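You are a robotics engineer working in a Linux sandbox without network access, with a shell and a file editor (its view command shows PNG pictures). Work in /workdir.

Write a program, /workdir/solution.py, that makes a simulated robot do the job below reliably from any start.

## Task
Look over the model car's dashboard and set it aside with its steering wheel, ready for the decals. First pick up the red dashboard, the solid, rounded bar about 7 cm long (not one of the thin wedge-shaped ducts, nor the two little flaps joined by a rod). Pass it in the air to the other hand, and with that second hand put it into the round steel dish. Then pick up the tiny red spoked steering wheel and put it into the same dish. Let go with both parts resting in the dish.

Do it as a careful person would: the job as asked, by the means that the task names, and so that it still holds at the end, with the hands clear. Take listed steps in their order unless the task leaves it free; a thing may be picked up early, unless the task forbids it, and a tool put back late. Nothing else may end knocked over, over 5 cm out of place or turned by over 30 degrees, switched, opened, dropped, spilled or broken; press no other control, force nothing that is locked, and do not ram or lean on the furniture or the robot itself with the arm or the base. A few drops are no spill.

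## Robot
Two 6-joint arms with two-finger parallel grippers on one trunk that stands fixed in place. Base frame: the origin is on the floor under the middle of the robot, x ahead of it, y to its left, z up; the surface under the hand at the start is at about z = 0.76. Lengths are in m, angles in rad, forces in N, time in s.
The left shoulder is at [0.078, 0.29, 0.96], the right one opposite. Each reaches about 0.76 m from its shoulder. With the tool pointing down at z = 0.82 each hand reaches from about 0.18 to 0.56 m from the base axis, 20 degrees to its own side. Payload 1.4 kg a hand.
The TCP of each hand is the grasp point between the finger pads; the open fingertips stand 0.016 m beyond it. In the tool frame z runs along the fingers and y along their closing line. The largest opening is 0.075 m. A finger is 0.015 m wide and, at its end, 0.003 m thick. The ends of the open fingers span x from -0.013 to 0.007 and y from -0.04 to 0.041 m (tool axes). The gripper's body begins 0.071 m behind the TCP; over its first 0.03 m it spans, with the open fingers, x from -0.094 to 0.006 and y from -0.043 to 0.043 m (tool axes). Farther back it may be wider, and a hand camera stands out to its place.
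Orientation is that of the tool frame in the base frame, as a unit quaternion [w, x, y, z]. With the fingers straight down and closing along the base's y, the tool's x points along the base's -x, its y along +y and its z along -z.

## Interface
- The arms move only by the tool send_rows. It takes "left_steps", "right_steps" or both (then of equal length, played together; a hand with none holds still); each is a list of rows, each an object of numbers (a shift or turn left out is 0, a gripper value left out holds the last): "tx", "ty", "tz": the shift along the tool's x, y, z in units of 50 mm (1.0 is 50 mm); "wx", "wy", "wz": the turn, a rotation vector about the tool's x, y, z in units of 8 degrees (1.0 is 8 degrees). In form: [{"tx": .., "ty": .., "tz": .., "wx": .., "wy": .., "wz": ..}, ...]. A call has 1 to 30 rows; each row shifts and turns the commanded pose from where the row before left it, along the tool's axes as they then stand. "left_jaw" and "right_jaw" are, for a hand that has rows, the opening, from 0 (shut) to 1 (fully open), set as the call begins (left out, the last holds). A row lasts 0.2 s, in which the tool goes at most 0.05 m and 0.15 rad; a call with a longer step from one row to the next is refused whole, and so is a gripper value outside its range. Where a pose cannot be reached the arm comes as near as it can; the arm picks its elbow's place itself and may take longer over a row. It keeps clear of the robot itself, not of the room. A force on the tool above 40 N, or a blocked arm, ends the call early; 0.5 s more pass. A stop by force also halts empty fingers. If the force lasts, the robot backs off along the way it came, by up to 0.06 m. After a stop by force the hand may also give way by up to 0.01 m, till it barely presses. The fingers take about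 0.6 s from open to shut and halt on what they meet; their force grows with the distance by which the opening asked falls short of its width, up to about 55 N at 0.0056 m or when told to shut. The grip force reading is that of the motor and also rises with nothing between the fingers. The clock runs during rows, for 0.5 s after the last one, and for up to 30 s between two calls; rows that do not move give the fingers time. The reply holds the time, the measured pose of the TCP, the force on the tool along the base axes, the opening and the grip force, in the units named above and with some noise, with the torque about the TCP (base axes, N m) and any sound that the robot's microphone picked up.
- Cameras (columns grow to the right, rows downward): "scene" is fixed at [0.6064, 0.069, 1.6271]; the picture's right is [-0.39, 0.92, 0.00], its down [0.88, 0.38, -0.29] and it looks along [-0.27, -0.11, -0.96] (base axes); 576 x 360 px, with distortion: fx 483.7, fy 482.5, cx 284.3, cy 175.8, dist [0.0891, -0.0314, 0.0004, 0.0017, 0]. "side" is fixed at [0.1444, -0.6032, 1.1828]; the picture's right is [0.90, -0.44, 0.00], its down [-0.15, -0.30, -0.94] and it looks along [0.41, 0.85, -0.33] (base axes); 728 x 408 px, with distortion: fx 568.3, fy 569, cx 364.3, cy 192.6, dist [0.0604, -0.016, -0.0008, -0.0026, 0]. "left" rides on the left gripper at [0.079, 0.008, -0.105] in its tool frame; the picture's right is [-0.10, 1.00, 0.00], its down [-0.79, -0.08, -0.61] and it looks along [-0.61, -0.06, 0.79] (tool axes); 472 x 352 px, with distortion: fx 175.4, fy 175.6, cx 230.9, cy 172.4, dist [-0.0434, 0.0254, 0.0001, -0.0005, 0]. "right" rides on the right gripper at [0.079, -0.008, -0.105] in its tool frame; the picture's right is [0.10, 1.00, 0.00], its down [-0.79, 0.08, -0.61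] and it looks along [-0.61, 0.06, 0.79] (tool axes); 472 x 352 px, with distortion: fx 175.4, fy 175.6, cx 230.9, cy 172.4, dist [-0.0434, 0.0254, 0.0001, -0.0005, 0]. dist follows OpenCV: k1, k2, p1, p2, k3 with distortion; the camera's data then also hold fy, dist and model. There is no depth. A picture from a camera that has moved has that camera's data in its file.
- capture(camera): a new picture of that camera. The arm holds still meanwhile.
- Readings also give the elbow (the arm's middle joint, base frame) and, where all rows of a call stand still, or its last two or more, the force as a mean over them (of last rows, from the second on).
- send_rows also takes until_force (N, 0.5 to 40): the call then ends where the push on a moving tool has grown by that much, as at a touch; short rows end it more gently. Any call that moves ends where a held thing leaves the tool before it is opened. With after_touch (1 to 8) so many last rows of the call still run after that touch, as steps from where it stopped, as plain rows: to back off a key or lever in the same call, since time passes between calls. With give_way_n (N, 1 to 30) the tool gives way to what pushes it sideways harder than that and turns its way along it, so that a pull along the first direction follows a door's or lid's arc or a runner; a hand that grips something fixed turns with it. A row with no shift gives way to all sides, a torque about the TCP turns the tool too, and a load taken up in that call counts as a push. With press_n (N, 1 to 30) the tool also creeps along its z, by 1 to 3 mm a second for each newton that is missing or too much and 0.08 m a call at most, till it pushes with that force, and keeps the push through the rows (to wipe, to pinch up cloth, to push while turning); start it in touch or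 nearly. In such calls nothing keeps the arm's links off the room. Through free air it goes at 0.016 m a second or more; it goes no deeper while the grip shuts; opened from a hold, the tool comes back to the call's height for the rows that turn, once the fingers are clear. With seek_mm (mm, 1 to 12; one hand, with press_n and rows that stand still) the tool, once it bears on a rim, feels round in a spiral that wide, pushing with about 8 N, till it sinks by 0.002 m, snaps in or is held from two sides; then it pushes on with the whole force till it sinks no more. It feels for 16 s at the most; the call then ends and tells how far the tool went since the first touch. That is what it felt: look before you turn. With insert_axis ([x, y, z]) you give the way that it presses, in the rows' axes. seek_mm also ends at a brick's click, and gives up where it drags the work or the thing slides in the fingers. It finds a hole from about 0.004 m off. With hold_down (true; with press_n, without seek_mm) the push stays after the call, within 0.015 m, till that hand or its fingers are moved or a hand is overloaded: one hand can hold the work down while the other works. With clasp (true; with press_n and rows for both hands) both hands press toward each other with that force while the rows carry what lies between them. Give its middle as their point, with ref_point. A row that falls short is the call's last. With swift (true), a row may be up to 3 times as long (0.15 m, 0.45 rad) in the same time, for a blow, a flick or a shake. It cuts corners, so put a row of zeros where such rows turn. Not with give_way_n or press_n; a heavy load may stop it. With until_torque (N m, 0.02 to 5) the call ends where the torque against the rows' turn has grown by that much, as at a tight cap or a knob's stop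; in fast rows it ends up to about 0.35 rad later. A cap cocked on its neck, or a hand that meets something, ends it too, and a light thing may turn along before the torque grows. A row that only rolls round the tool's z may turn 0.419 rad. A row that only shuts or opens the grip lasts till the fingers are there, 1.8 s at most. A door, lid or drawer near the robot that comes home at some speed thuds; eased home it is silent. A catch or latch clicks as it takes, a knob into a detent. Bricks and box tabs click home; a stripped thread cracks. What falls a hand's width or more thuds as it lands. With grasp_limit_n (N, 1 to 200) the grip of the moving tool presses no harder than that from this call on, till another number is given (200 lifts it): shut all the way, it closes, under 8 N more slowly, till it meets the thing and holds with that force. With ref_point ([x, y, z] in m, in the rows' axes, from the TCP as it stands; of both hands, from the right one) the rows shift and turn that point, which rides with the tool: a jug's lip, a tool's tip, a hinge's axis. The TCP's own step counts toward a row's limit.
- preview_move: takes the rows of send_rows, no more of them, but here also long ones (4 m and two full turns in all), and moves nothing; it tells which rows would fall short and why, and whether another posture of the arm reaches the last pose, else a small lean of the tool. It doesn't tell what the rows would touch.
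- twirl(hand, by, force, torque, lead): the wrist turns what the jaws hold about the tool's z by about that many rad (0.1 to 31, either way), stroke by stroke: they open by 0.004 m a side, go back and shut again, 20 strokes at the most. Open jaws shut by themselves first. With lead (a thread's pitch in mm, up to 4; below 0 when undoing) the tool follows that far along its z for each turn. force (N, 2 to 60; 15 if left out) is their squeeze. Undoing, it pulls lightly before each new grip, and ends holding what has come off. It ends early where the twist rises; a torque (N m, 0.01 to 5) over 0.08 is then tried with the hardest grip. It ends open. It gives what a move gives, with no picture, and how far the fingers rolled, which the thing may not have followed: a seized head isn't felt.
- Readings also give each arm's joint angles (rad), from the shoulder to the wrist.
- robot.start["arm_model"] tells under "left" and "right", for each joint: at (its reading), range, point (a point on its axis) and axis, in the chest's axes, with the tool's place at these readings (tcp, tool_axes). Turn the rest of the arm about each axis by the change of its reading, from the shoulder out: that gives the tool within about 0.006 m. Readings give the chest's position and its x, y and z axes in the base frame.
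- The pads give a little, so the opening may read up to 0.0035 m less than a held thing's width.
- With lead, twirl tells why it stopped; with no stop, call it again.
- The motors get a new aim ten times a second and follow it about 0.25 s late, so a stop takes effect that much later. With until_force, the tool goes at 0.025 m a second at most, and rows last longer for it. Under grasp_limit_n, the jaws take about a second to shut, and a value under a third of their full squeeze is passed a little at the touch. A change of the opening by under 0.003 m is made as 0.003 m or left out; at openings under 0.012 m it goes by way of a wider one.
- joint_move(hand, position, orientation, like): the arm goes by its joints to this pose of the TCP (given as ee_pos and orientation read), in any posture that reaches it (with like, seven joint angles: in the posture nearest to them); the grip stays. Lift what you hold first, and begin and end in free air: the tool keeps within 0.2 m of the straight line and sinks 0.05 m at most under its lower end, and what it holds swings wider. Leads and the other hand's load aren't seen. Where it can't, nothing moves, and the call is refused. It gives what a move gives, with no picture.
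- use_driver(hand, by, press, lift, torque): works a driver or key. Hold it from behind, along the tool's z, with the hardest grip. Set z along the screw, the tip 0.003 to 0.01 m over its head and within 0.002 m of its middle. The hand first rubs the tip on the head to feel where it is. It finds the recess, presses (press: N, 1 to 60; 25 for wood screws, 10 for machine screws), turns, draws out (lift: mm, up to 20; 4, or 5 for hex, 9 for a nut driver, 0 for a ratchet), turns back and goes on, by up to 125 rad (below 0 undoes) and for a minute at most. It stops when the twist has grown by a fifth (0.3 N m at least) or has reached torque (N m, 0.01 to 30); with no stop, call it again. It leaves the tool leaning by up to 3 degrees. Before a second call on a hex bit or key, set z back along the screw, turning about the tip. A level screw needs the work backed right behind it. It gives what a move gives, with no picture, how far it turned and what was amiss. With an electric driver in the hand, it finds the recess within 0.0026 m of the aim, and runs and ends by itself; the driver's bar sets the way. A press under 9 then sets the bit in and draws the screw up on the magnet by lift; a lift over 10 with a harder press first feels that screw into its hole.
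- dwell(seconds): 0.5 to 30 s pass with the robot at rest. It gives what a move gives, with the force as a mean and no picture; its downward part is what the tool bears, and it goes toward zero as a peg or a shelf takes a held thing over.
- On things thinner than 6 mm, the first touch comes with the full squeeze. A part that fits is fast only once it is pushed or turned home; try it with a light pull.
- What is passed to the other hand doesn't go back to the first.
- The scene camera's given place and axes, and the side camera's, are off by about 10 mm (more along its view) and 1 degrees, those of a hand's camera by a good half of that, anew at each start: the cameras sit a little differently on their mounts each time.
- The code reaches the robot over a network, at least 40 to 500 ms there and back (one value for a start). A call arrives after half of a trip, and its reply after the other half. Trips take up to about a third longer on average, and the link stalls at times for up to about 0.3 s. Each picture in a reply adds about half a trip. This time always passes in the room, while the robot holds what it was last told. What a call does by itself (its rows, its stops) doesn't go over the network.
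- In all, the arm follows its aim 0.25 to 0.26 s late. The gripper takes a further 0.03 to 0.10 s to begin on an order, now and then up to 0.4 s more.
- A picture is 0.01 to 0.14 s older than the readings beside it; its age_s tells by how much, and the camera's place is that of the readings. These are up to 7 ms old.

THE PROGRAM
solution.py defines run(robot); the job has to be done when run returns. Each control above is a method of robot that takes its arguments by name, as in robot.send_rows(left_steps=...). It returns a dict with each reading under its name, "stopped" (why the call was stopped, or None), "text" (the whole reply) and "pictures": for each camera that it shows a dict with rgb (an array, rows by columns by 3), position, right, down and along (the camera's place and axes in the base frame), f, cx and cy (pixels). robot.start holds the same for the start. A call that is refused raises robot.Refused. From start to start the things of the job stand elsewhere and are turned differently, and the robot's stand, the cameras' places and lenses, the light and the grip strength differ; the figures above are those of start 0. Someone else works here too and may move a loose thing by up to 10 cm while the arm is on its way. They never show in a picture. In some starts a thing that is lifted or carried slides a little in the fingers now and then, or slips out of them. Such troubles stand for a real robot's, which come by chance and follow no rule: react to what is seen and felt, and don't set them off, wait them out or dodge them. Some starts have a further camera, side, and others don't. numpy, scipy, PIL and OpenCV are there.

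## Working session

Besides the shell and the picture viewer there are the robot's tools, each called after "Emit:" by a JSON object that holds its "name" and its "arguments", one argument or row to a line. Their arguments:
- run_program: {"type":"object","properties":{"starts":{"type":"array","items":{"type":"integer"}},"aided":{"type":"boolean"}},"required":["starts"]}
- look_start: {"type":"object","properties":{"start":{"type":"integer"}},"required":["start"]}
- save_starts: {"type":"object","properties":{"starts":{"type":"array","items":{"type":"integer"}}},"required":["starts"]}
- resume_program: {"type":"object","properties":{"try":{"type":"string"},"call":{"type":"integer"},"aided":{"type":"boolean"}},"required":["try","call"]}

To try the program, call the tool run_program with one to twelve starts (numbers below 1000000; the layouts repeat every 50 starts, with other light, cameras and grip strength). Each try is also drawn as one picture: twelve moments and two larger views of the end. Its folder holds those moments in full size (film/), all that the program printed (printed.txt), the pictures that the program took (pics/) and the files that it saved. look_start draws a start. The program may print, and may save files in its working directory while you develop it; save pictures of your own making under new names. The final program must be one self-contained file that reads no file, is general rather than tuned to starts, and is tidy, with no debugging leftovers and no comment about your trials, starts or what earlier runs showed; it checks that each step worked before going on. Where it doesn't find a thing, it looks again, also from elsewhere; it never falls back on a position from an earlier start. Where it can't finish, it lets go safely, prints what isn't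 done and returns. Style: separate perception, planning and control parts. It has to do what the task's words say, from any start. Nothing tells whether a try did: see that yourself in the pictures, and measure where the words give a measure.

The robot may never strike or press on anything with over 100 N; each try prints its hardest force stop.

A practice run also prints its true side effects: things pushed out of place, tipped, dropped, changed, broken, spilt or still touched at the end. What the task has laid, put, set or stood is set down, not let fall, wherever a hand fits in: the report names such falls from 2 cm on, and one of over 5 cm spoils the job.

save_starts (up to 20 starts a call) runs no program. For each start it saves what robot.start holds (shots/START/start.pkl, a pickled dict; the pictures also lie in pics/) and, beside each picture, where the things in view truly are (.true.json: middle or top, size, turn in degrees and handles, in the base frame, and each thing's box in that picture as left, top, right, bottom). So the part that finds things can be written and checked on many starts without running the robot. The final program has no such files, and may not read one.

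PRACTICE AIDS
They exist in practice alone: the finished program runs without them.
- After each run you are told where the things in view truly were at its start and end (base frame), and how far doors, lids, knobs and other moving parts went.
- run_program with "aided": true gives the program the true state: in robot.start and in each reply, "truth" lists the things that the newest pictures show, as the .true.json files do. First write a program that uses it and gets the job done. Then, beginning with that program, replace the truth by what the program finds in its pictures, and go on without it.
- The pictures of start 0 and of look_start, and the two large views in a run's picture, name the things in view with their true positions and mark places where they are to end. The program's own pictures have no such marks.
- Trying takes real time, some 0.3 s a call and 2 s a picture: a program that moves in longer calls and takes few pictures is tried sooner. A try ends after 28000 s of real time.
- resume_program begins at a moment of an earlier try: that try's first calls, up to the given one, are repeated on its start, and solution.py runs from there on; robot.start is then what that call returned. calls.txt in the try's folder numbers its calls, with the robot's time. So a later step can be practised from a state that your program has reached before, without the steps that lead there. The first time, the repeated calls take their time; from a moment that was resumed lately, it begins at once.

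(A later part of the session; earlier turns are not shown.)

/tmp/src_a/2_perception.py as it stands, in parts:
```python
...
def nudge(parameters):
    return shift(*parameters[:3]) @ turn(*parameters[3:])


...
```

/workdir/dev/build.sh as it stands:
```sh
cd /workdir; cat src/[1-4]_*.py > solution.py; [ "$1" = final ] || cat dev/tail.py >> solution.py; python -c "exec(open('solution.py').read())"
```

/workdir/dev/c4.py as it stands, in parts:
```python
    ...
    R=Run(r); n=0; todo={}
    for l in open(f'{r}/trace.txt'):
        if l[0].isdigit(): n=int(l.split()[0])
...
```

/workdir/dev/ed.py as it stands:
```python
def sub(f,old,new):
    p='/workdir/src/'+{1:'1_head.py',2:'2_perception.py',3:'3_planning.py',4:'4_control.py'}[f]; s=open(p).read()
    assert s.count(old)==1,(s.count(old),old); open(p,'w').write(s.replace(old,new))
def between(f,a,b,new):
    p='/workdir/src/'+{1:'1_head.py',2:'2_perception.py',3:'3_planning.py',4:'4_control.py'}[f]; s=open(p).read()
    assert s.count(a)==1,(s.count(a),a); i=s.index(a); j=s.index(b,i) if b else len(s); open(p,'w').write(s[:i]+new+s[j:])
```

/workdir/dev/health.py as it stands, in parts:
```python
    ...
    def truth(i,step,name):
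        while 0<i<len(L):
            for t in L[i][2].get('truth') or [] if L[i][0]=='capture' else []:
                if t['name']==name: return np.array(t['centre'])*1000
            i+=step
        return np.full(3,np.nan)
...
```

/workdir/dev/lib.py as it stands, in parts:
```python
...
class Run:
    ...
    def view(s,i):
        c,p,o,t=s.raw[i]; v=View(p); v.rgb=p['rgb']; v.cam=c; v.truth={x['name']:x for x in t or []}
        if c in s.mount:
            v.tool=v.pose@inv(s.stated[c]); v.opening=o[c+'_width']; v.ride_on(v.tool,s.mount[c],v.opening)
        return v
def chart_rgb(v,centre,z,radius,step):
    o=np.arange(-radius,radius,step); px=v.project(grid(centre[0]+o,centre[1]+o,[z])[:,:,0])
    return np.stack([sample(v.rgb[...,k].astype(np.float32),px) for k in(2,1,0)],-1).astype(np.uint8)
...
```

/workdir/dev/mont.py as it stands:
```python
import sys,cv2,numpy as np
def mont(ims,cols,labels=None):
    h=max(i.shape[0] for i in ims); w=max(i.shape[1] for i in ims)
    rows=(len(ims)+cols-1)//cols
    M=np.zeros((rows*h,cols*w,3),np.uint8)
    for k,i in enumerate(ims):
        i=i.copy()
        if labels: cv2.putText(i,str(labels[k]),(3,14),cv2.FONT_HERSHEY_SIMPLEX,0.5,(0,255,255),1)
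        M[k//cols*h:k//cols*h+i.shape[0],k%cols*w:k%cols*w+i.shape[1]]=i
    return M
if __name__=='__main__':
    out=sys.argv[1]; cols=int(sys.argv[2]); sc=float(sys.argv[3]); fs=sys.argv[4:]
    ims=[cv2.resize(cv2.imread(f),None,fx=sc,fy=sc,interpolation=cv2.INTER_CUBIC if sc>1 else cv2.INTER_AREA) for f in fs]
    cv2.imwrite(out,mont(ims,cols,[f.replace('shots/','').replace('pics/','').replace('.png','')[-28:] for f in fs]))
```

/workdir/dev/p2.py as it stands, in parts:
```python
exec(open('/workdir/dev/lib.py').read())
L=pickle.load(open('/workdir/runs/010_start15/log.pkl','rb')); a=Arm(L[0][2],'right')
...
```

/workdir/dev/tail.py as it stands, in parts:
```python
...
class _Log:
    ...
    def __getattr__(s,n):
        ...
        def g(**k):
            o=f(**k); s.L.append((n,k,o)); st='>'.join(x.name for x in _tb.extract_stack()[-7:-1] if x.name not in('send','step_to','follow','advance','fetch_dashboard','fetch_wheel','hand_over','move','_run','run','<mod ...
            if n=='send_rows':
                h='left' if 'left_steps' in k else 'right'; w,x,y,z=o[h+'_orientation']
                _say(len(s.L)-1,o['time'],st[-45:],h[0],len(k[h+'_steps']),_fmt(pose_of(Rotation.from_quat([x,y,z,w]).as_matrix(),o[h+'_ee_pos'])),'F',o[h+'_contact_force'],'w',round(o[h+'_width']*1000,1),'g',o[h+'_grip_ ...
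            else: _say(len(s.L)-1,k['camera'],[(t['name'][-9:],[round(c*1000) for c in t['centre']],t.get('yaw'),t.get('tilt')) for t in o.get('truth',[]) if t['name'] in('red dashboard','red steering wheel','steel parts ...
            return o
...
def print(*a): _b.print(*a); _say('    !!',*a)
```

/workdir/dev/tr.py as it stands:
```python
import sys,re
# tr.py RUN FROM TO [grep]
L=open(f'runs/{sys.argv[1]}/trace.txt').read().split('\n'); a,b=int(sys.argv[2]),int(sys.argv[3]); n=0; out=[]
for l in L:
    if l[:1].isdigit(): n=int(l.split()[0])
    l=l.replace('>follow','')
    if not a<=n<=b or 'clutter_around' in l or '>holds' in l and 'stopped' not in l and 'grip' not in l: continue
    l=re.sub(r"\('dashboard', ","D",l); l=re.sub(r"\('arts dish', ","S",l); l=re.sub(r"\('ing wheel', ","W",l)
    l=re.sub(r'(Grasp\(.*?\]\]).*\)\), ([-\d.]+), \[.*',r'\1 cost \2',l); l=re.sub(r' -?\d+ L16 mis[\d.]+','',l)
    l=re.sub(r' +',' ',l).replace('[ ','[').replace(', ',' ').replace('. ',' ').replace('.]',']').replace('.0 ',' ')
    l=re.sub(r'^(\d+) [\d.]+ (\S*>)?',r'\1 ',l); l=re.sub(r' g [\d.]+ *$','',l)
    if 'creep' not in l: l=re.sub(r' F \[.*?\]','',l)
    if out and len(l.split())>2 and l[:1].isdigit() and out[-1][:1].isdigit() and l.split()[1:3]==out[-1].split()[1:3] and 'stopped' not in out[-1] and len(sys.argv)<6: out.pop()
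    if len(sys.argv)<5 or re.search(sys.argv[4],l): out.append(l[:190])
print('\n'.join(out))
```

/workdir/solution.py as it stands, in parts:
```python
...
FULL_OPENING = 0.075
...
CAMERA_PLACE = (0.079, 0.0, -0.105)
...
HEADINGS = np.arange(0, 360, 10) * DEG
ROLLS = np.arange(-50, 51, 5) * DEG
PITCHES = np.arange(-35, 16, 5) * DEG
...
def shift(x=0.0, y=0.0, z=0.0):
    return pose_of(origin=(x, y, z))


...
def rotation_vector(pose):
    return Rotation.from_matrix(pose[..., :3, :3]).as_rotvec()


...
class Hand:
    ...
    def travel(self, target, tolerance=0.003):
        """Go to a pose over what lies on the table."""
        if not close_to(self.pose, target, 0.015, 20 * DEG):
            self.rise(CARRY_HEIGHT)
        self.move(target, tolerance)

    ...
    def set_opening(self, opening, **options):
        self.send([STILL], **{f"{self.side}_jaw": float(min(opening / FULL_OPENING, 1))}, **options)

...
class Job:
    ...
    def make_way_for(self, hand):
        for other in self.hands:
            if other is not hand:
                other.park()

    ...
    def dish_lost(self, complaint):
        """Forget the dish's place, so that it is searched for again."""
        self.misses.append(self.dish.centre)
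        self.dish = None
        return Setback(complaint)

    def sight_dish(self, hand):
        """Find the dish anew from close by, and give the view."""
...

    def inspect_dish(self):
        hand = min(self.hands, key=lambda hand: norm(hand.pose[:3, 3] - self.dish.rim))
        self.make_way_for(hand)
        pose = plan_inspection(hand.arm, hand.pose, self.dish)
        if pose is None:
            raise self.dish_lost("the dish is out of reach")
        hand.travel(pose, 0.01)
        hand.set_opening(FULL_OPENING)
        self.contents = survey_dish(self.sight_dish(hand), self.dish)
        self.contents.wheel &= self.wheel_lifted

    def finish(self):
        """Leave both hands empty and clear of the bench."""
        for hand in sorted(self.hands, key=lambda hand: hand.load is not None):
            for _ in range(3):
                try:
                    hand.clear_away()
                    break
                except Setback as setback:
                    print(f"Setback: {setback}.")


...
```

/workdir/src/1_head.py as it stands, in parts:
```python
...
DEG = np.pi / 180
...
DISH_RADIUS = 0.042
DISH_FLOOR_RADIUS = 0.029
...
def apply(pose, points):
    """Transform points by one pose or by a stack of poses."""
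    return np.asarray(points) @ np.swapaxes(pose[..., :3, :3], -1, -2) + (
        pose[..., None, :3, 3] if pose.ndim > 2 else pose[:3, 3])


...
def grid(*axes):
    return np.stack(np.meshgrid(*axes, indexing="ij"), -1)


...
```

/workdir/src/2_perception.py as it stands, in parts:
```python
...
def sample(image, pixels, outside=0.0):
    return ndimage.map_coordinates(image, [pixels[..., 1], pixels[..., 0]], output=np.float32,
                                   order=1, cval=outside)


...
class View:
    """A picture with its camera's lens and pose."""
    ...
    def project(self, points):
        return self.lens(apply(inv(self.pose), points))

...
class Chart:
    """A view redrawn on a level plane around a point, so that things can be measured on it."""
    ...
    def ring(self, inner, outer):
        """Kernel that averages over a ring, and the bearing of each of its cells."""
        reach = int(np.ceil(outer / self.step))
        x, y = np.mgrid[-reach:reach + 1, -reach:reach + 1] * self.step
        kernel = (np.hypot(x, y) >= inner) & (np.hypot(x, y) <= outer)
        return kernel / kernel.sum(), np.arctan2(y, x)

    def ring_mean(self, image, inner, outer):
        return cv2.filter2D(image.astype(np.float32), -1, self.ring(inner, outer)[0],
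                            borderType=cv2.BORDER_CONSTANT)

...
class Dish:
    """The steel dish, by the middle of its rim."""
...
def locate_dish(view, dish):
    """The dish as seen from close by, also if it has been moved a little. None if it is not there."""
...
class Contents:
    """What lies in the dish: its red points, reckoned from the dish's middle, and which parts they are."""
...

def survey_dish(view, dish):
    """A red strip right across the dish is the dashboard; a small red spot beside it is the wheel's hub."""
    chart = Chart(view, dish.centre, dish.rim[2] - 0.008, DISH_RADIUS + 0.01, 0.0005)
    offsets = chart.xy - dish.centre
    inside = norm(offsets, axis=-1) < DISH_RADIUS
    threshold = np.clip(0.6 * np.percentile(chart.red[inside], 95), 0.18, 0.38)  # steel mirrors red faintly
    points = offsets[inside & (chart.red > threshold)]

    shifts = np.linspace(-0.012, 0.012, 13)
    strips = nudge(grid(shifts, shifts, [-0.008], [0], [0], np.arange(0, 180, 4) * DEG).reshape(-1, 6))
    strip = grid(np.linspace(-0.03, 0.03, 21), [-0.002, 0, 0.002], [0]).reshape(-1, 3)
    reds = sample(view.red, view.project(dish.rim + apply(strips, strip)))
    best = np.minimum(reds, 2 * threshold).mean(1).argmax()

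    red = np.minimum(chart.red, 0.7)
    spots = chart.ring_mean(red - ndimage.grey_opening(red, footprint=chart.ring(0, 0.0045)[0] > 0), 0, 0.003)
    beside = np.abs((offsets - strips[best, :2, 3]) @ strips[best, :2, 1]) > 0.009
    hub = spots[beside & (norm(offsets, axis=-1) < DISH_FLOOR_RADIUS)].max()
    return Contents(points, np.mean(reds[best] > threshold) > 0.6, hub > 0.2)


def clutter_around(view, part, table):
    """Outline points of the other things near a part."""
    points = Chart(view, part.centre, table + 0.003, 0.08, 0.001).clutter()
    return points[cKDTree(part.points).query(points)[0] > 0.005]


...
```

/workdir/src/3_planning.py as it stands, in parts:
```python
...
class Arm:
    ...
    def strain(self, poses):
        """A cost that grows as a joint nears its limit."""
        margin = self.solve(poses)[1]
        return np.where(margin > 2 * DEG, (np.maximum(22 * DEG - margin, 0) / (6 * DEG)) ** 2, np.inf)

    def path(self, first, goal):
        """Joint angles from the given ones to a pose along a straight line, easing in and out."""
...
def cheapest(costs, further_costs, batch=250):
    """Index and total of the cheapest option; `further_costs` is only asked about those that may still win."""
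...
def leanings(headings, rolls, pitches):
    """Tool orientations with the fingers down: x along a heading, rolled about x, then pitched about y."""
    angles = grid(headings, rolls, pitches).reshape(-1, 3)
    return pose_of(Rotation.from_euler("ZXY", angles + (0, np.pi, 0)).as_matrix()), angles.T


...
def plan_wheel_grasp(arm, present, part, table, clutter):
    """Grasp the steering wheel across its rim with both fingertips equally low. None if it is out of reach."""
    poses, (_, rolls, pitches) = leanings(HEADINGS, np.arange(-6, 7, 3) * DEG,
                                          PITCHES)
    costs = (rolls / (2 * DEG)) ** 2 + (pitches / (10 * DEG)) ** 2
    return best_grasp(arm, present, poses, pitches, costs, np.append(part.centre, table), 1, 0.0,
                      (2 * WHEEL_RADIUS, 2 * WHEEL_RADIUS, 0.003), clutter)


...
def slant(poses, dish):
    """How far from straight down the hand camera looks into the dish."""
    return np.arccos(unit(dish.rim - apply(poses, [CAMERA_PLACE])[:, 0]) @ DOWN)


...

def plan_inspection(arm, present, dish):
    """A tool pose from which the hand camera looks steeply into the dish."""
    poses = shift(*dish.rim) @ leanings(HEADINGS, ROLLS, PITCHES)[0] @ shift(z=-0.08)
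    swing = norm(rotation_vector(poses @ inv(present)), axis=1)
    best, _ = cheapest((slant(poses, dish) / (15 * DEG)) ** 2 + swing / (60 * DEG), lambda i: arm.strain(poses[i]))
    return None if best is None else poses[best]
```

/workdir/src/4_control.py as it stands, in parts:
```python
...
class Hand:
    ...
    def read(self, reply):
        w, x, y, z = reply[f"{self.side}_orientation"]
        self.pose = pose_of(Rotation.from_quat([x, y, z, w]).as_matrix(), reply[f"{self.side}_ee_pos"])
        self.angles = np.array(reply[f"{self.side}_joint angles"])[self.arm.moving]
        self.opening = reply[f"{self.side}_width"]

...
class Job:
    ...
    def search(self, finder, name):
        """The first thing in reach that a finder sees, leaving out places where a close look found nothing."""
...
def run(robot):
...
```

```bash
cd /workdir && cat dev/v.py; cat > dev/c5.py <<'E'
exec(open('/workdir/dev/lib.py').read())
import os
# cache of inspection views
out=[]
for r in sorted(glob.glob('/workdir/runs/*')):
    if not os.path.exists(f'{r}/trace.txt') or not os.path.exists(f'{r}/log.pkl'): continue
    if os.path.exists(f'{r}/insp.pkl'): continue
    n=0; todo=[]
    for l in open(f'{r}/trace.txt'):
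        if l[0].isdigit(): n=int(l.split()[0])
        elif 'survey_dish' in l: todo.append(n)
    out=[]
    if todo:
      R=Run(r)
      for i in todo:
        if i not in R.raw: continue
        v=R.view(i)
        if 'steel parts dish' not in v.truth: continue
        t=v.truth['steel parts dish']['centre']; g=Dish(np.array([t[0],t[1],.777])); d=locate_dish(v,g)
        w=v.truth.get('red steering wheel',{'centre':[9,9]})['centre']; b=v.truth.get('red dashboard',{'centre':[9,9]})['centre']
        if d is not None: out.append((r[14:],i,R.raw[i][1],v.pose,v.hidden,d.rim,int(norm(np.subtract(b[:2],t[:2]))<.04),int(norm(np.subtract(w[:2],t[:2]))<.04)))
    pickle.dump(out,open(f'{r}/insp.pkl','wb'))
E
time python dev/c5.py
```

```text
exec(open('dev/lib.py').read())
# v.py x0 y0 x1 y1 K cols run:i,i run:i
x0,y0,x1,y1,K,cols=map(int,sys.argv[1:7]); ims=[];lab=[]
for a in sys.argv[7:]:
    r,I=a.split(':'); R=Run('runs/'+r)
    for i in map(int,I.split(',')):
        v=R.view(i); im=cv2.resize((255*(v.rgb[...,::-1]/255.)**0.8).astype(np.uint8),None,fx=K,fy=K,interpolation=cv2.INTER_CUBIC)
        if v.cam in R.mount and K>2:
            for p in v.project(apply(v.tool,fingertip_points(v.opening))): cv2.circle(im,tuple(((p+.5)*K).astype(int)),1,(0,255,0),-1)
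        ims.append(im[y0*K:y1*K,x0*K:x1*K]); lab.append(f'{r}:{i}')
cv2.imwrite('dev/m.png',mont(ims,cols,lab))
real	0m12.628s
user	0m12.083s
sys	0m0.611s
```

```bash
cd /workdir && python - <<'E'
exec(open('/workdir/dev/ed.py').read())
between(2,'def survey_dish(view, dish):','''

def clutter_around''','''def survey_dish(view, dish):
    """A red strip right across the dish is the dashboard; a small red spot beside it is the wheel's hub."""
    chart = Chart(view, dish.centre, dish.rim[2] - 0.008, DISH_RADIUS + 0.01, 0.0005)
    offsets = chart.xy - dish.centre
    inside = norm(offsets, axis=-1) < DISH_RADIUS
    threshold = np.clip(0.6 * np.percentile(chart.red[inside], 95), 0.18, 0.38)  # steel mirrors red faintly
    points = offsets[inside & (chart.red > threshold)]

    shifts = np.linspace(-0.012, 0.012, 13)
    strips = nudge(grid(shifts, shifts, [-0.008], [0], [0], np.arange(0, 180, 4) * DEG).reshape(-1, 6))
    strip = grid(np.linspace(-0.03, 0.03, 21), [-0.002, 0, 0.002], [0]).reshape(-1, 3)
    reds = sample(view.red, view.project(dish.rim + apply(strips, strip)))
    best = np.minimum(reds, 2 * threshold).mean(1).argmax()
    dashboard = np.mean(reds[best] > 0.15) > 0.7
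    if dashboard:
        points = np.vstack([points, apply(strips[best], strip)[:, :2]])

    red = np.minimum(chart.red, 0.7)
    spots = chart.ring_mean(red - ndimage.grey_opening(red, footprint=chart.ring(0, 0.0045)[0] > 0), 0, 0.003)
    beside = np.abs((offsets - strips[best, :2, 3]) @ strips[best, :2, 1]) > 0.009
    hub = spots[beside & (norm(offsets, axis=-1) < DISH_FLOOR_RADIUS)].max()
    return Contents(points, dashboard, hub > 0.2)
''')
E
cat > dev/c6.py <<'E'
exec(open('/workdir/dev/lib.py').read())
import inspect,re
s=open('/workdir/src/2_perception.py').read(); s=s[s.index('def survey_dish'):s.index('def clutter_around')]
exec(re.sub(r'return Contents.*','return np.mean(reds[best]>.15),np.mean(reds[best]>.1),np.mean(reds[best]>threshold),hub,chart,spots,beside',s))
ims=[];lab=[]
for f in sorted(glob.glob('/workdir/runs/*/insp.pkl')):
    if len(sys.argv)>1 and not re.search(sys.argv[1],f): continue
    for r,i,p,pose,hid,rim,b,w in pickle.load(open(f,'rb')):
        v=View(p); v.pose=pose; v.hidden=hid; v.rgb=p['rgb']; o=survey_dish(v,Dish(rim))
        print(f'{r}:{i} bar{b} {o[0]:.2f} {o[1]:.2f} wheel{w} {o[3]:.2f}', '<<<' if (o[0]>.8)!=b or (o[3]>.25)!=w or (o[3]>.15)!=w else '')
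        ims.append((255*(chart_rgb(v,rim,rim[2]-.008,.05,.0006)/255.)**.7).astype(np.uint8)); lab.append(f'{r[1:3]}_{r[9:]}:{i}')
cv2.imwrite('/workdir/dev/m.png',mont(ims,8,lab))
E
python dev/c6.py
```

```text
008_start0:118 bar1 1.00 1.00 wheel0 0.02 
008_start0:173 bar1 1.00 1.00 wheel1 0.46 
008_start1:123 bar1 1.00 1.00 wheel0 0.09 
008_start1:189 bar1 1.00 1.00 wheel1 0.41 
008_start1:205 bar1 1.00 1.00 wheel1 0.43 
008_start2:208 bar1 1.00 1.00 wheel0 0.03 
008_start2:266 bar1 1.00 1.00 wheel0 0.04 
008_start2:337 bar1 1.00 1.00 wheel0 0.04 
008_start3:98 bar1 1.00 1.00 wheel0 0.04 
008_start3:152 bar1 1.00 1.00 wheel1 0.47 
008_start3:182 bar1 1.00 1.00 wheel1 0.37 
008_start3:224 bar1 0.98 0.98 wheel1 0.39 
008_start3:383 bar1 1.00 1.00 wheel1 0.58 
009_start2:122 bar1 1.00 1.00 wheel0 0.03 
009_start2:181 bar1 1.00 1.00 wheel1 0.41 
009_start2:209 bar1 1.00 1.00 wheel1 0.39 
009_start2:233 bar1 1.00 1.00 wheel1 0.39 
009_start5:115 bar1 1.00 1.00 wheel0 0.02 
009_start5:177 bar1 1.00 1.00 wheel1 0.44 
009_start6:102 bar1 1.00 1.00 wheel0 0.03 
009_start6:119 bar1 1.00 1.00 wheel0 0.03 
009_start6:129 bar1 1.00 1.00 wheel0 0.03 
009_start6:152 bar1 1.00 1.00 wheel0 0.04 
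009_start6:169 bar1 1.00 1.00 wheel0 0.03 
009_start7:104 bar1 1.00 1.00 wheel0 0.08 
009_start7:166 bar1 1.00 1.00 wheel1 0.50 
009_start8:96 bar1 1.00 1.00 wheel0 0.02 
009_start8:152 bar1 1.00 1.00 wheel1 0.39 
009_start9:103 bar1 1.00 1.00 wheel0 0.11 
009_start9:159 bar1 1.00 1.00 wheel1 0.45 
009_start9:182 bar1 1.00 1.00 wheel1 0.46 
009_start9:213 bar1 1.00 1.00 wheel1 0.30 
010_start10:107 bar1 1.00 1.00 wheel0 0.03 
010_start10:167 bar1 1.00 1.00 wheel1 0.65 
010_start11:113 bar1 1.00 1.00 wheel0 0.04 
010_start11:203 bar1 1.00 1.00 wheel1 0.21 <<<
010_start12:113 bar1 1.00 1.00 wheel0 0.04 
010_start12:194 bar1 1.00 1.00 wheel1 0.44 
010_start13:123 bar1 1.00 1.00 wheel0 0.04 
010_start13:180 bar1 1.00 1.00 wheel1 0.45 
010_start14:112 bar1 1.00 1.00 wheel0 0.13 
010_start14:161 bar1 1.00 1.00 wheel1 0.55 
010_start15:113 bar1 1.00 1.00 wheel0 0.03 
010_start15:170 bar1 0.92 0.98 wheel1 0.49 
010_start15:198 bar1 1.00 1.00 wheel1 0.53 
```

View /workdir/dev/m.png

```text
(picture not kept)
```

```bash
cd /workdir && python - <<'E'
exec(open('/workdir/dev/ed.py').read())
between(3,'def plan_inspection(',None,'''def plan_inspection(arm, present, dish, elsewhere):
    """A tool pose from which the hand camera looks steeply into the dish, if asked from elsewhere than now."""
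    poses = shift(*dish.rim) @ leanings(HEADINGS, ROLLS, PITCHES)[0] @ shift(z=-0.08)
    swing = norm(rotation_vector(poses @ inv(present)), axis=1)
    costs = (slant(poses, dish) / (15 * DEG)) ** 2 + swing / (60 * DEG)
    if elsewhere:
        costs += 100 * (norm(apply(poses, [CAMERA_PLACE])[:, 0] - apply(present, CAMERA_PLACE), axis=1) < 0.08)
    best, _ = cheapest(costs, lambda i: arm.strain(poses[i]))
    return None if best is None else poses[best]
''')
between(4,'    def inspect_dish(self):','''
    def finish(self):''','''    def inspect_dish(self):
        """See what lies in the dish; glare may hide a part, so look from a second place before giving it up."""
        hand = min(self.hands, key=lambda hand: norm(hand.pose[:3, 3] - self.dish.rim))
        self.make_way_for(hand)
        for elsewhere in (False, True):
            pose = plan_inspection(hand.arm, hand.pose, self.dish, elsewhere)
            if pose is None:
                raise self.dish_lost("the dish is out of reach")
            hand.travel(pose, 0.01)
            hand.set_opening(FULL_OPENING)
            self.contents = survey_dish(self.sight_dish(hand), self.dish)
            self.contents.wheel &= self.wheel_lifted
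            if self.contents.dashboard and self.contents.wheel == self.wheel_lifted:
                return
''')
sub(3,'''np.arange(-6, 7, 3) * DEG,
                                          PITCHES)''','''np.arange(-6, 7, 3) * DEG, PITCHES)''')
E
tail -c 300 src/3_planning.py; sh dev/build.sh; grep -n "seed\|elsewhere" solution.py | head -20
```

```text
slant(poses, dish) / (15 * DEG)) ** 2 + swing / (60 * DEG)
    if elsewhere:
        costs += 100 * (norm(apply(poses, [CAMERA_PLACE])[:, 0] - apply(present, CAMERA_PLACE), axis=1) < 0.08)
    best, _ = cheapest(costs, lambda i: arm.strain(poses[i]))
    return None if best is None else poses[best]
615:    def solve(self, poses, seed=None):
618:        From given seed angles the position is kept, and the orientation gives way if it must.
620:        angles = np.tile(self.home, (len(poses), 1)) if seed is None else seed
621:        weights = np.repeat([1, 0.1 if seed is None else 0.02], 3)
840:def plan_inspection(arm, present, dish, elsewhere):
841:    """A tool pose from which the hand camera looks steeply into the dish, if asked from elsewhere than now."""
845:    if elsewhere:
1238:        for elsewhere in (False, True):
1239:            pose = plan_inspection(hand.arm, hand.pose, self.dish, elsewhere)
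```

Emit:
{"name": "run_program", "arguments": {
  "starts": [16,17,18,19,65,56],
  "aided": true
}}

```text
start 16: the program ran to its end; ended at 304 s after 165 calls; force stops 0; side effects: none; picture: runs/011_start16/film.png
truly, at the start (base frame, m): red dashboard middle [0.455, 0.162, 0.765], turned 107.0 degrees; steel parts dish middle [0.537, -0.106, 0.768], turned -3.0 degrees; red steering wheel middle [0.359, -0.173, 0.762], turned -35.0 degrees; tweezers leaf middle [0.501, -0.25, 0.763], turned to -0.0 degrees (shut 0.0, open 4.0); steel tweezers middle [0.506, -0.25, 0.764], turned -90.0 degrees; grey sanding stick middle [0.515, 0.45, 0.762], turned -86.0 degrees; kit box lid middle [0.645, -0.432, 0.78], turned 0.0 degrees; red cabin tub middle [0.556, 0.102, 0.771], turned -70.0 degrees; turntable platter middle [0.37, 0.84, 0.789], turned to 0.0 degrees (shut 0.0, open 360.0); black chassis pan middle [0.717, -0.105, 0.77], turned -90.0 degrees
truly, at the end (base frame, m): red dashboard middle [0.533, -0.105, 0.772], turned 106.0 degrees; steel parts dish middle [0.534, -0.104, 0.768], turned 0.0 degrees; red steering wheel middle [0.551, -0.094, 0.766], turned -2.0 degrees; grey sanding stick middle [0.515, 0.45, 0.762], turned -86.0 degrees; tweezers leaf middle [0.501, -0.25, 0.763], turned to -0.0 degrees (shut 0.0, open 4.0); steel tweezers middle [0.506, -0.25, 0.764], turned -90.0 degrees; open kit box middle [0.435, -0.715, 0.784], turned 180.0 degrees; red body shell middle [0.395, -0.761, 0.782], turned -92.0 degrees; clear window piece middle [0.488, -0.689, 0.767], turned -170.0 degrees; rear silver model wheel middle [0.463, -0.737, 0.767], turned -90.0 degrees; rear model tyre middle [0.463, -0.737, 0.767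], turned -90.0 degrees; kit box lid middle [0.645, -0.432, 0.78], turned 0.0 degrees; front silver model wheel middle [0.505, -0.72, 0.765], turned -90.0 degrees
truly, parts that move: tweezers leaf turns from 0 (shut) to 4 (open) degrees: -0 at the start, -0 to -0 on the way, -0 at the end; turntable platter turns from 0 (shut) to 360 (open) degrees: 0 at the start, 0 to 0 on the way, 0 at the end
Both parts lie in the dish.

start 17: the program ran to its end; ended at 281 s after 145 calls; force stops 0; side effects: none; picture: runs/011_start17/film.png
truly, at the start (base frame, m): red dashboard middle [0.487, 0.188, 0.765], turned 179.0 degrees; steel parts dish middle [0.601, -0.061, 0.768], turned -116.0 degrees; red steering wheel middle [0.439, -0.206, 0.762], turned -67.0 degrees; tweezers leaf middle [0.551, -0.2, 0.763], turned to -0.0 degrees (shut 0.0, open 4.0); steel tweezers middle [0.556, -0.2, 0.764], turned -90.0 degrees; grey sanding stick middle [0.565, 0.5, 0.762], turned -86.0 degrees
truly, at the end (base frame, m): red dashboard middle [0.607, -0.06, 0.772], turned 111.0 degrees; steel parts dish middle [0.605, -0.063, 0.768], turned -114.0 degrees; red steering wheel middle [0.59, -0.068, 0.766], turned 61.0 degrees; grey sanding stick middle [0.565, 0.5, 0.762], turned -86.0 degrees; red body shell middle [0.445, -0.711, 0.782], turned -92.0 degrees; open kit box middle [0.485, -0.665, 0.784], turned 180.0 degrees; tweezers leaf middle [0.551, -0.2, 0.763], turned to -0.0 degrees (shut 0.0, open 4.0); rear silver model wheel middle [0.513, -0.687, 0.767], turned -90.0 degrees; rear model tyre middle [0.513, -0.687, 0.767], turned -90.0 degrees; steel tweezers middle [0.556, -0.2, 0.764], turned -90.0 degrees; front silver model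 wheel middle [0.555, -0.67, 0.765], turned -90.0 degrees
truly, parts that move: tweezers leaf turns from 0 (shut) to 4 (open) degrees: -0 at the start, -0 to -0 on the way, -0 at the end
Both parts lie in the dish.

start 18: the program ran to its end; ended at 300 s after 154 calls; force stops 0; side effects: none; picture: runs/011_start18/film.png
truly, at the start (base frame, m): red dashboard middle [0.412, 0.086, 0.765], turned -175.0 degrees; steel parts dish middle [0.58, -0.173, 0.768], turned 6.0 degrees; red steering wheel middle [0.466, -0.206, 0.762], turned -162.0 degrees; grey sanding stick middle [0.565, 0.4, 0.762], turned -86.0 degrees; tweezers leaf middle [0.551, -0.3, 0.763], turned to -0.0 degrees (shut 0.0, open 4.0); steel tweezers middle [0.556, -0.3, 0.764], turned -90.0 degrees; turntable button middle [0.311, 0.79, 0.776], slid to -0.0 (shut 0.0, open 0.002); turntable platter middle [0.42, 0.79, 0.789], turned to 0.0 degrees (shut 0.0, open 360.0)
truly, at the end (base frame, m): red dashboard middle [0.587, -0.173, 0.771], turned 96.0 degrees; steel parts dish middle [0.578, -0.173, 0.768], turned 5.0 degrees; red steering wheel middle [0.568, -0.171, 0.766], turned -97.0 degrees; tweezers leaf middle [0.551, -0.3, 0.763], turned to -0.0 degrees (shut 0.0, open 4.0); steel tweezers middle [0.556, -0.3, 0.764], turned -90.0 degrees
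truly, parts that move: tweezers leaf turns from 0 (shut) to 4 (open) degrees: -0 at the start, -0 to -0 on the way, -0 at the end; turntable button slides from 0 (shut) to 2 (open) mm: -0 at the start, -0 to -0 on the way, -0 at the end; turntable platter turns from 0 (shut) to 360 (open) degrees: 0 at the start, 0 to 0 on the way, 0 at the end
Both parts lie in the dish.

start 19: the program ran to its end; ended at 327 s after 163 calls; force stops 0; side effects: none; picture: runs/011_start19/film.png
truly, at the start (base frame, m): red dashboard middle [0.533, 0.133, 0.765], turned 83.0 degrees; steel parts dish middle [0.637, -0.07, 0.768], turned -101.0 degrees; red steering wheel middle [0.52, -0.08, 0.762], turned 15.0 degrees; steel tweezers middle [0.606, -0.25, 0.764], turned -90.0 degrees; tweezers leaf middle [0.601, -0.25, 0.763], turned to -0.0 degrees (shut 0.0, open 4.0); grey sanding stick middle [0.615, 0.45, 0.762], turned -86.0 degrees; red cabin tub middle [0.656, 0.102, 0.771], turned -70.0 degrees
truly, at the end (base frame, m): red dashboard middle [0.629, -0.071, 0.771], turned 121.0 degrees; steel parts dish middle [0.629, -0.07, 0.768], turned -96.0 degrees; red steering wheel middle [0.61, -0.076, 0.766], turned 7.0 degrees; grey sanding stick middle [0.615, 0.45, 0.762], turned -86.0 degrees; tweezers leaf middle [0.601, -0.25, 0.763], turned to -0.0 degrees (shut 0.0, open 4.0); steel tweezers middle [0.606, -0.25, 0.764], turned -90.0 degrees; red body shell middle [0.495, -0.761, 0.782], turned -92.0 degrees; open kit box middle [0.535, -0.715, 0.784], turned 180.0 degrees
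truly, parts that move: tweezers leaf turns from 0 (shut) to 4 (open) degrees: -0 at the start, -0 to -0 on the way, -0 at the end
Both parts lie in the dish.

start 65: the program ran to its end; ended at 332 s after 168 calls; force stops 0; side effects: none; picture: runs/011_start65/film.png
truly, at the start (base frame, m): red dashboard middle [0.545, 0.074, 0.765], turned 27.0 degrees; steel parts dish middle [0.625, -0.077, 0.768], turned 147.0 degrees; red steering wheel middle [0.572, -0.179, 0.762], turned 43.0 degrees; tweezers leaf middle [0.601, -0.3, 0.763], turned to -0.0 degrees (shut 0.0, open 4.0); steel tweezers middle [0.606, -0.3, 0.764], turned -90.0 degrees; red cabin tub middle [0.656, 0.052, 0.771], turned -70.0 degrees
truly, at the end (base frame, m): red dashboard middle [0.638, -0.075, 0.771], turned -52.0 degrees; steel parts dish middle [0.628, -0.083, 0.768], turned 147.0 degrees; red steering wheel middle [0.62, -0.088, 0.766], turned -105.0 degrees; grey sanding stick middle [0.615, 0.4, 0.762], turned -86.0 degrees; tweezers leaf middle [0.601, -0.3, 0.763], turned to -0.0 degrees (shut 0.0, open 4.0); steel tweezers middle [0.606, -0.3, 0.764], turned -90.0 degrees
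truly, parts that move: tweezers leaf turns from 0 (shut) to 4 (open) degrees: -0 at the start, -0 to -0 on the way, -0 at the end
Both parts lie in the dish.

start 56: the program ran to its end; ended at 299 s after 155 calls; force stops 0; side effects: none; picture: runs/011_start56/film.png
truly, at the start (base frame, m): red dashboard middle [0.467, 0.21, 0.765], turned -88.0 degrees; steel parts dish middle [0.532, -0.067, 0.768], turned -99.0 degrees; red steering wheel middle [0.378, -0.144, 0.762], turned 145.0 degrees; tweezers leaf middle [0.501, -0.2, 0.763], turned to -0.0 degrees (shut 0.0, open 4.0); steel tweezers middle [0.506, -0.2, 0.764], turned -90.0 degrees; grey sanding stick middle [0.515, 0.5, 0.762], turned -86.0 degrees; red cabin tub middle [0.556, 0.152, 0.771], turned -70.0 degrees
truly, at the end (base frame, m): red dashboard middle [0.528, -0.072, 0.773], turned -78.0 degrees; steel parts dish middle [0.535, -0.071, 0.768], turned -98.0 degrees; red steering wheel middle [0.551, -0.064, 0.766], turned 160.0 degrees; grey sanding stick middle [0.515, 0.5, 0.762], turned -86.0 degrees; open kit box middle [0.435, -0.665, 0.784], turned 180.0 degrees; red body shell middle [0.395, -0.711, 0.782], turned -92.0 degrees; clear window piece middle [0.488, -0.639, 0.767], turned -170.0 degrees; tweezers leaf middle [0.501, -0.2, 0.763], turned to -0.0 degrees (shut 0.0, open 4.0); rear silver model wheel middle [0.463, -0.687, 0.767], turned -90.0 degrees; rear model tyre middle [0.463, -0.687, 0.767], turned -90.0 degrees; steel tweezers middle [0.506, -0.2, 0.764], turned -90.0 degrees; front silver model wheel middle [0.505, -0.67, 0.765], turned -90.0 degrees; rear silver model wheel middle [0.501, -0.71, 0.767], turned -90.0 degrees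; rear model tyre middle [0.501, -0.71, 0.767], turned -90.0 degrees; kit box lid middle [0.645, -0.382, 0.78], turned 0.0 degrees; front silver model wheel middle [0.485, -0.745, 0.765], turned -90.0 degrees
truly, parts that move: tweezers leaf turns from 0 (shut) to 4 (open) degrees: -0 at the start, -0 to -0 on the way, -0 at the end
Both parts lie in the dish.
```

```bash
cd /workdir && python dev/health.py runs/011*; cat dev/health.py
```

```text
011_start16 cal [0.87 0.9 ] ho [0.88 0.93 0.87 0.91] ++ drop 4@3 4@19 grips l12.9 r5.9 r16.5 F7 M0.2 
011_start17 cal [0.9  0.89] ho [0.88 0.85 0.79] ++ drop 7@5 13@17 grips l13.2 r5.7 r15.9 F7 M0.1 
011_start18 cal [0.9 0.9] ho [0.83 0.86 0.89] ++ drop 5@6 4@12 grips l13.0 r5.8 r15.8 F7 M0.2 
011_start19 cal [0.88 0.95] ho [0.88 0.96 0.93 0.95] ++ drop 12@7 9@22 grips l12.9 r9.1 r15.7 F13 M0.2 
011_start56 cal [0.95 0.9 ] ho [0.85 0.88 0.95] ++ drop 4@4 4@16 grips l12.8 r8.6 r16.6 F8 M0.2 
011_start65 cal [0.93 0.87] ho [0.72 0.8  0.8 ] ++ drop 18@5 4@12 grips l13.1 r8.8 r16.6 F8 M0.2 
import sys,re,pickle,numpy as np
for r in sys.argv[1:]:
    L=pickle.load(open(r+'/log.pkl','rb')); T=open(r+'/trace.txt').read()
    q=[float(x) for x in re.findall(r'fit_fingers .*, ([\d.]+)\)',T)]
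    mb=''.join('-' if 'None' in x else '+' for x in re.findall(r'measure_held_bar (.*)',T))
    def truth(i,step,name):
        while 0<i<len(L):
            for t in L[i][2].get('truth') or [] if L[i][0]=='capture' else []:
                if t['name']==name: return np.array(t['centre'])*1000
            i+=step
        return np.full(3,np.nan)
    rel=[]
    for m in re.finditer(r'^(\d+) \S+ \S*lay_in_dish>let_go',T,re.M):
        i=int(m[1]); name='red dashboard' if not rel else 'red steering wheel'
        a=truth(i,-1,name); rel.append(f"{a[2]-truth(i,1,name)[2]:.0f}@{np.linalg.norm((a-truth(i,-1,'steel parts dish'))[:2]):.0f}")
    w=[x for x in re.findall(r'grip>set_opening (\w) .* w ([\d.]+)',T)]
    F=max(np.linalg.norm(o[h+'_contact_force']) for n,k,o in L if 'left_width' in o for h in('left','right'))
    M=max(np.linalg.norm(o[h+'_wrist_torque']) for n,k,o in L if 'left_width' in o for h in('left','right'))
    print(r[5:],'cal',np.round(q[:2],2),'ho',np.round(q[2:],2),mb,'drop',*rel,'grips',*[a+b for a,b in w],f'F{F:.0f} M{M:.1f}',[o['heard'] for n,k,o in L if 'heard' in o] or '')
```

View /workdir/runs/011_start19/film.png

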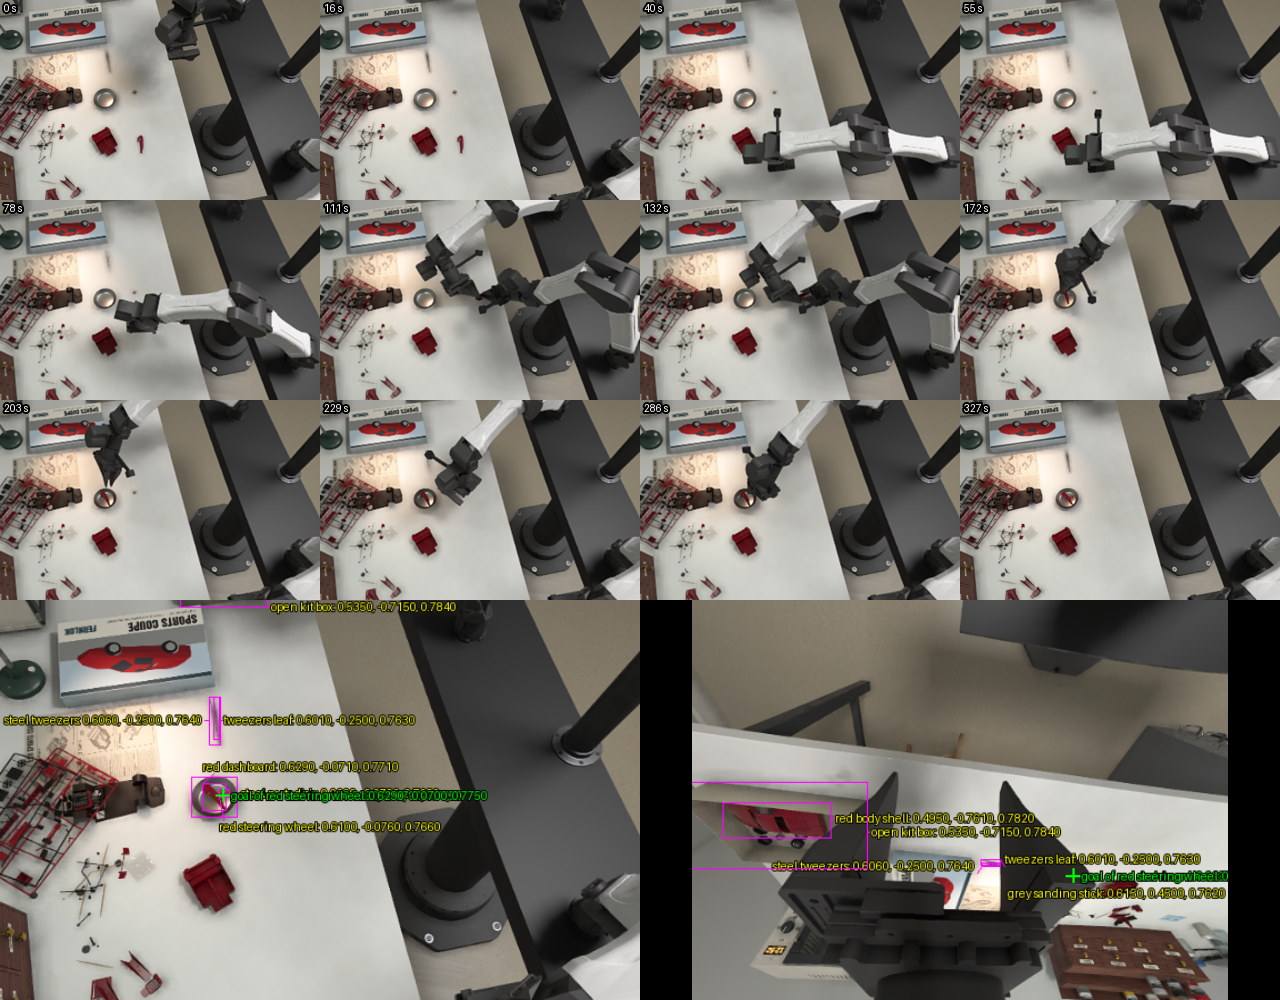

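```bash
cd /workdir && for s in 65 17 19; do grep -n "lay_in_dish>let_go" runs/011_start$s/trace.txt | cut -c1-30; done; python - <<'E'
import re,subprocess
for s,k in((65,0),(17,1),(19,0)):
    T=open(f'runs/011_start{s}/trace.txt').read(); i=int(re.findall(r'^(\d+) \S+ \S*lay_in_dish>let_go',T,re.M)[k])
    print('==',s); print(subprocess.run(['python','dev/tr.py',f'011_start{s}',str(i-22),str(i+1),'.','all'],capture_output=True,text=True).stdout)
E
```

```text
138:103 192.6 lay_in_dish>let_
210:161 312.0 lay_in_dish>let_
121:90 167.5 lay_in_dish>let_g
183:139 264.2 lay_in_dish>let_
132:98 194.0 lay_in_dish>let_g
208:157 308.6 lay_in_dish>let_
== 65
81 creep r 5 [[615.9 -66.8 797.5] ypr[-54 8 -145]] F [-0.4 -1.1 2.4] w 8.3
82 creep r 5 [[616.2 -66.3 794 ] ypr[-54 8 -145]] F [-0.7 -0.4 2.0] w 8.3
83 creep r 5 [[615.6 -65.2 790.9] ypr[-54 8 -145]] F [-1.6 -0.2 1.9] w 8.3
84 creep r 5 [[616.1 -65.2 788.8] ypr[-54 8 -145]] F [-0.9 0 2.0] w 8.3
85 creep r 5 [[617.2 -65.1 787.6] ypr[-54 8 -144]] F [0.6 0.3 2.3] w 8.3
86 creep r 5 [[616.2 -65.8 785 ] ypr[-54 8 -144]] F [0.7 -0.2 1.3] w 8.3
87 creep r 5 [[615.6 -65.6 782.5] ypr[-54 8 -144]] F [0.3 -0.9 2.1] w 8.3
89 right [D[628 -82 777] -50 49) S[628 -82 768] 148 0) W[572 -179 762] 43 0)]
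 locate_dish Dish([0.6307 -0.0804 0.7755])
90 travel r 7 [[614.7 -69.5 785.6] ypr[-54 9 -146]] w 8.3
91 travel r 7 [[618.7 -69.2 795 ] ypr[-54 8 -145]] w 8.3
92 travel r 6 [[619.8 -68.2 800.1] ypr[-54 8 -144]] w 8.3
94 right [D[632 -85 794] -51 49) S[629 -82 768] 148 0) W[572 -179 762] 43 0)]
 locate_dish Dish([0.631 -0.0817 0.7777])
95 creep r 5 [[620.1 -68.8 799.2] ypr[-54 8 -144]] F [4.5 2.6 -0.2] w 8.3
96 creep r 5 [[619 -69.4 796.4] ypr[-54 8 -144]] F [4.6 2.1 -1.6] w 8.3
97 creep r 5 [[618.7 -69.7 795.6] ypr[-54 8 -144]] F [-3 -0.8 0.3] w 8.3
98 creep r 5 [[619.7 -69 796.2] ypr[-54 8 -144]] F [-3.7 -1.3 1.6] w 8.3
99 creep r 5 [[621 -68.5 795.6] ypr[-54 8 -144]] F [-1.7 -0.3 2.6] w 8.3
100 creep r 6 [[620.7 -68.7 795.6] ypr[-54 8 -144]] F [0 0.2 -0.7] w 8.3
102 right [D[633 -85 790] -50 48) S[629 -82 768] 148 0) W[572 -179 762] 43 0)]
 locate_dish Dish([0.631 -0.0824 0.7769])
103 set_opening r 1 [[620 -69 795.3] ypr[-54 8 -144]] w 17.3
104 draw_back r 10 [[605.5 -85.9 826.3] ypr[-54 8 -144]] w 17.3

== 17
117 set_opening r 1 [[437.1 -204.5 775.7] ypr[-180 0 -180]] w 15.9
118 holds r 2 [[437.1 -204.4 775.7] ypr[-180 0 -180]] w 15.9
119 rise r 9 [[435.6 -204.5 812.2] ypr[-180 -0 -180]] w 15.9
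121 holds r 2 [[435.8 -204.5 812.4] ypr[-180 -0 -180]] w 15.9
 plan_release ([[587.3 -67.2 796.9] ypr[-53 -9 -160]] 5.7700)
122 travel r 30 [[566.9 -85.3 833 ] ypr[-68 -4 -161]] w 15.9
123 travel r 11 [[587.7 -67.5 837.5] ypr[-54 -9 -159]] w 15.9
125 right [D[607 -60 772] 111 6) S[605 -63 768] -114 0) W[591 -71 820] 64 21)]
 locate_dish Dish([0.6101 -0.0604 0.7851])
126 travel r 8 [[588.2 -65.9 818.4] ypr[-53 -9 -159]] w 15.9
127 travel r 6 [[585.9 -65.7 813.8] ypr[-53 -9 -160]] w 15.9
129 right [D[607 -60 772] 111 6) S[605 -63 768] -114 0) W[589 -69 796] 64 21)]
 locate_dish Dish([0.6088 -0.0595 0.7843])
130 creep r 6 [[585.5 -65.2 812.3] ypr[-53 -9 -160]] F [-1.5 -1 1.5] w 15.9
131 creep r 5 [[585.7 -65.1 809.5] ypr[-53 -9 -160]] F [0.2 -1 1.5] w 15.9
132 creep r 5 [[585.1 -65.1 806.2] ypr[-53 -9 -160]] F [-1.3 -2.2 1.4] w 15.9
133 creep r 5 [[584.7 -65.2 802.2] ypr[-53 -9 -160]] F [-1.7 -1.5 0.9] w 15.9
134 creep r 5 [[585.7 -65.9 800.3] ypr[-53 -9 -160]] F [-1.9 -1 1.5] w 15.9
135 creep r 5 [[586.1 -65.6 797.1] ypr[-53 -9 -160]] F [-1.5 -0.6 2.1] w 15.9
136 creep r 5 [[586.5 -65.4 796.4] ypr[-53 -9 -160]] F [-0.5 0.3 1.1] w 15.9
138 right [D[607 -60 772] 111 6) S[605 -63 768] -114 0) W[589 -68 779] 64 21)]
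 locate_dish Dish([0.6086 -0.0605 0.7838])
139 set_opening r 1 [[586.3 -65.9 795.5] ypr[-53 -9 -160]] w 24.8
140 draw_back r 9 [[573.4 -69.6 830 ] ypr[-53 -9 -160]] w 24.8

== 19
76 travel r 30 [[611.6 -79.3 815.7] ypr[125 9 156]] w 8.8
77 travel r 14 [[653.9 -93.3 819.6] ypr[102 12 145]] w 8.8
78 travel r 5 [[654.8 -92 820.1] ypr[101 12 144]] w 8.8
80 right [D[647 -69 816] 97 58) S[637 -70 768] -101 0) W[520 -80 762] 15 0)]
 locate_dish Dish([0.6384 -0.0681 0.7792])
81 travel r 9 [[638.1 -91.2 801.4] ypr[101 13 145]] w 8.8
82 travel r 6 [[639.1 -90.2 804.6] ypr[101 12 144]] w 8.8
84 right [D[631 -67 801] 98 58) S[637 -70 768] -101 0) W[520 -80 762] 15 0)]
 locate_dish Dish([0.638 -0.0691 0.7775])
85 creep r 5 [[640.6 -90.2 805.3] ypr[101 12 144]] F [2.2 1 -0.8] w 8.8
86 creep r 5 [[641.6 -89.8 805.4] ypr[101 12 143]] F [3.8 1.4 -0.7] w 8.8
87 creep r 5 [[642.3 -89.4 805.5] ypr[101 12 143]] F [1.8 1.8 0.7] w 8.8
88 creep r 5 [[642.4 -89.3 804.8] ypr[101 12 143]] F [1.1 1.3 0.9] w 8.8
89 creep r 5 [[642.9 -89 803.9] ypr[101 12 143]] F [-1.8 -0.7 2.5] w 8.8
90 creep r 5 [[643.2 -89 802.2] ypr[101 12 143]] F [-0.3 -0.3 1.7] w 8.8
91 creep r 6 [[640 -90.8 795.9] ypr[101 12 143]] F [1.7 0.4 1.4] w 8.8
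92 creep r 5 [[639.8 -91 794.7] ypr[101 12 143]] F [-0.4 -0.9 2.0] w 8.8
93 creep r 5 [[639.7 -91.3 792 ] ypr[101 12 143]] F [-1.8 0 1.5] w 8.8
94 creep r 5 [[639.2 -91.6 787.9] ypr[101 12 143]] F [-2.3 -0.2 1.2] w 8.8
95 creep r 5 [[639.1 -91.6 786.4] ypr[101 12 143]] F [-4.3 -1.1 2.0] w 8.8
97 right [D[631 -67 784] 97 57) S[637 -70 768] -101 0) W[520 -80 762] 15 0)]
 locate_dish Dish([0.6392 -0.071 0.7761])
98 set_opening r 1 [[639.6 -91.1 786.8] ypr[101 12 143]] w 17.8
99 draw_back r 10 [[615.1 -89.7 814.7] ypr[101 12 143]] w 17.8
```

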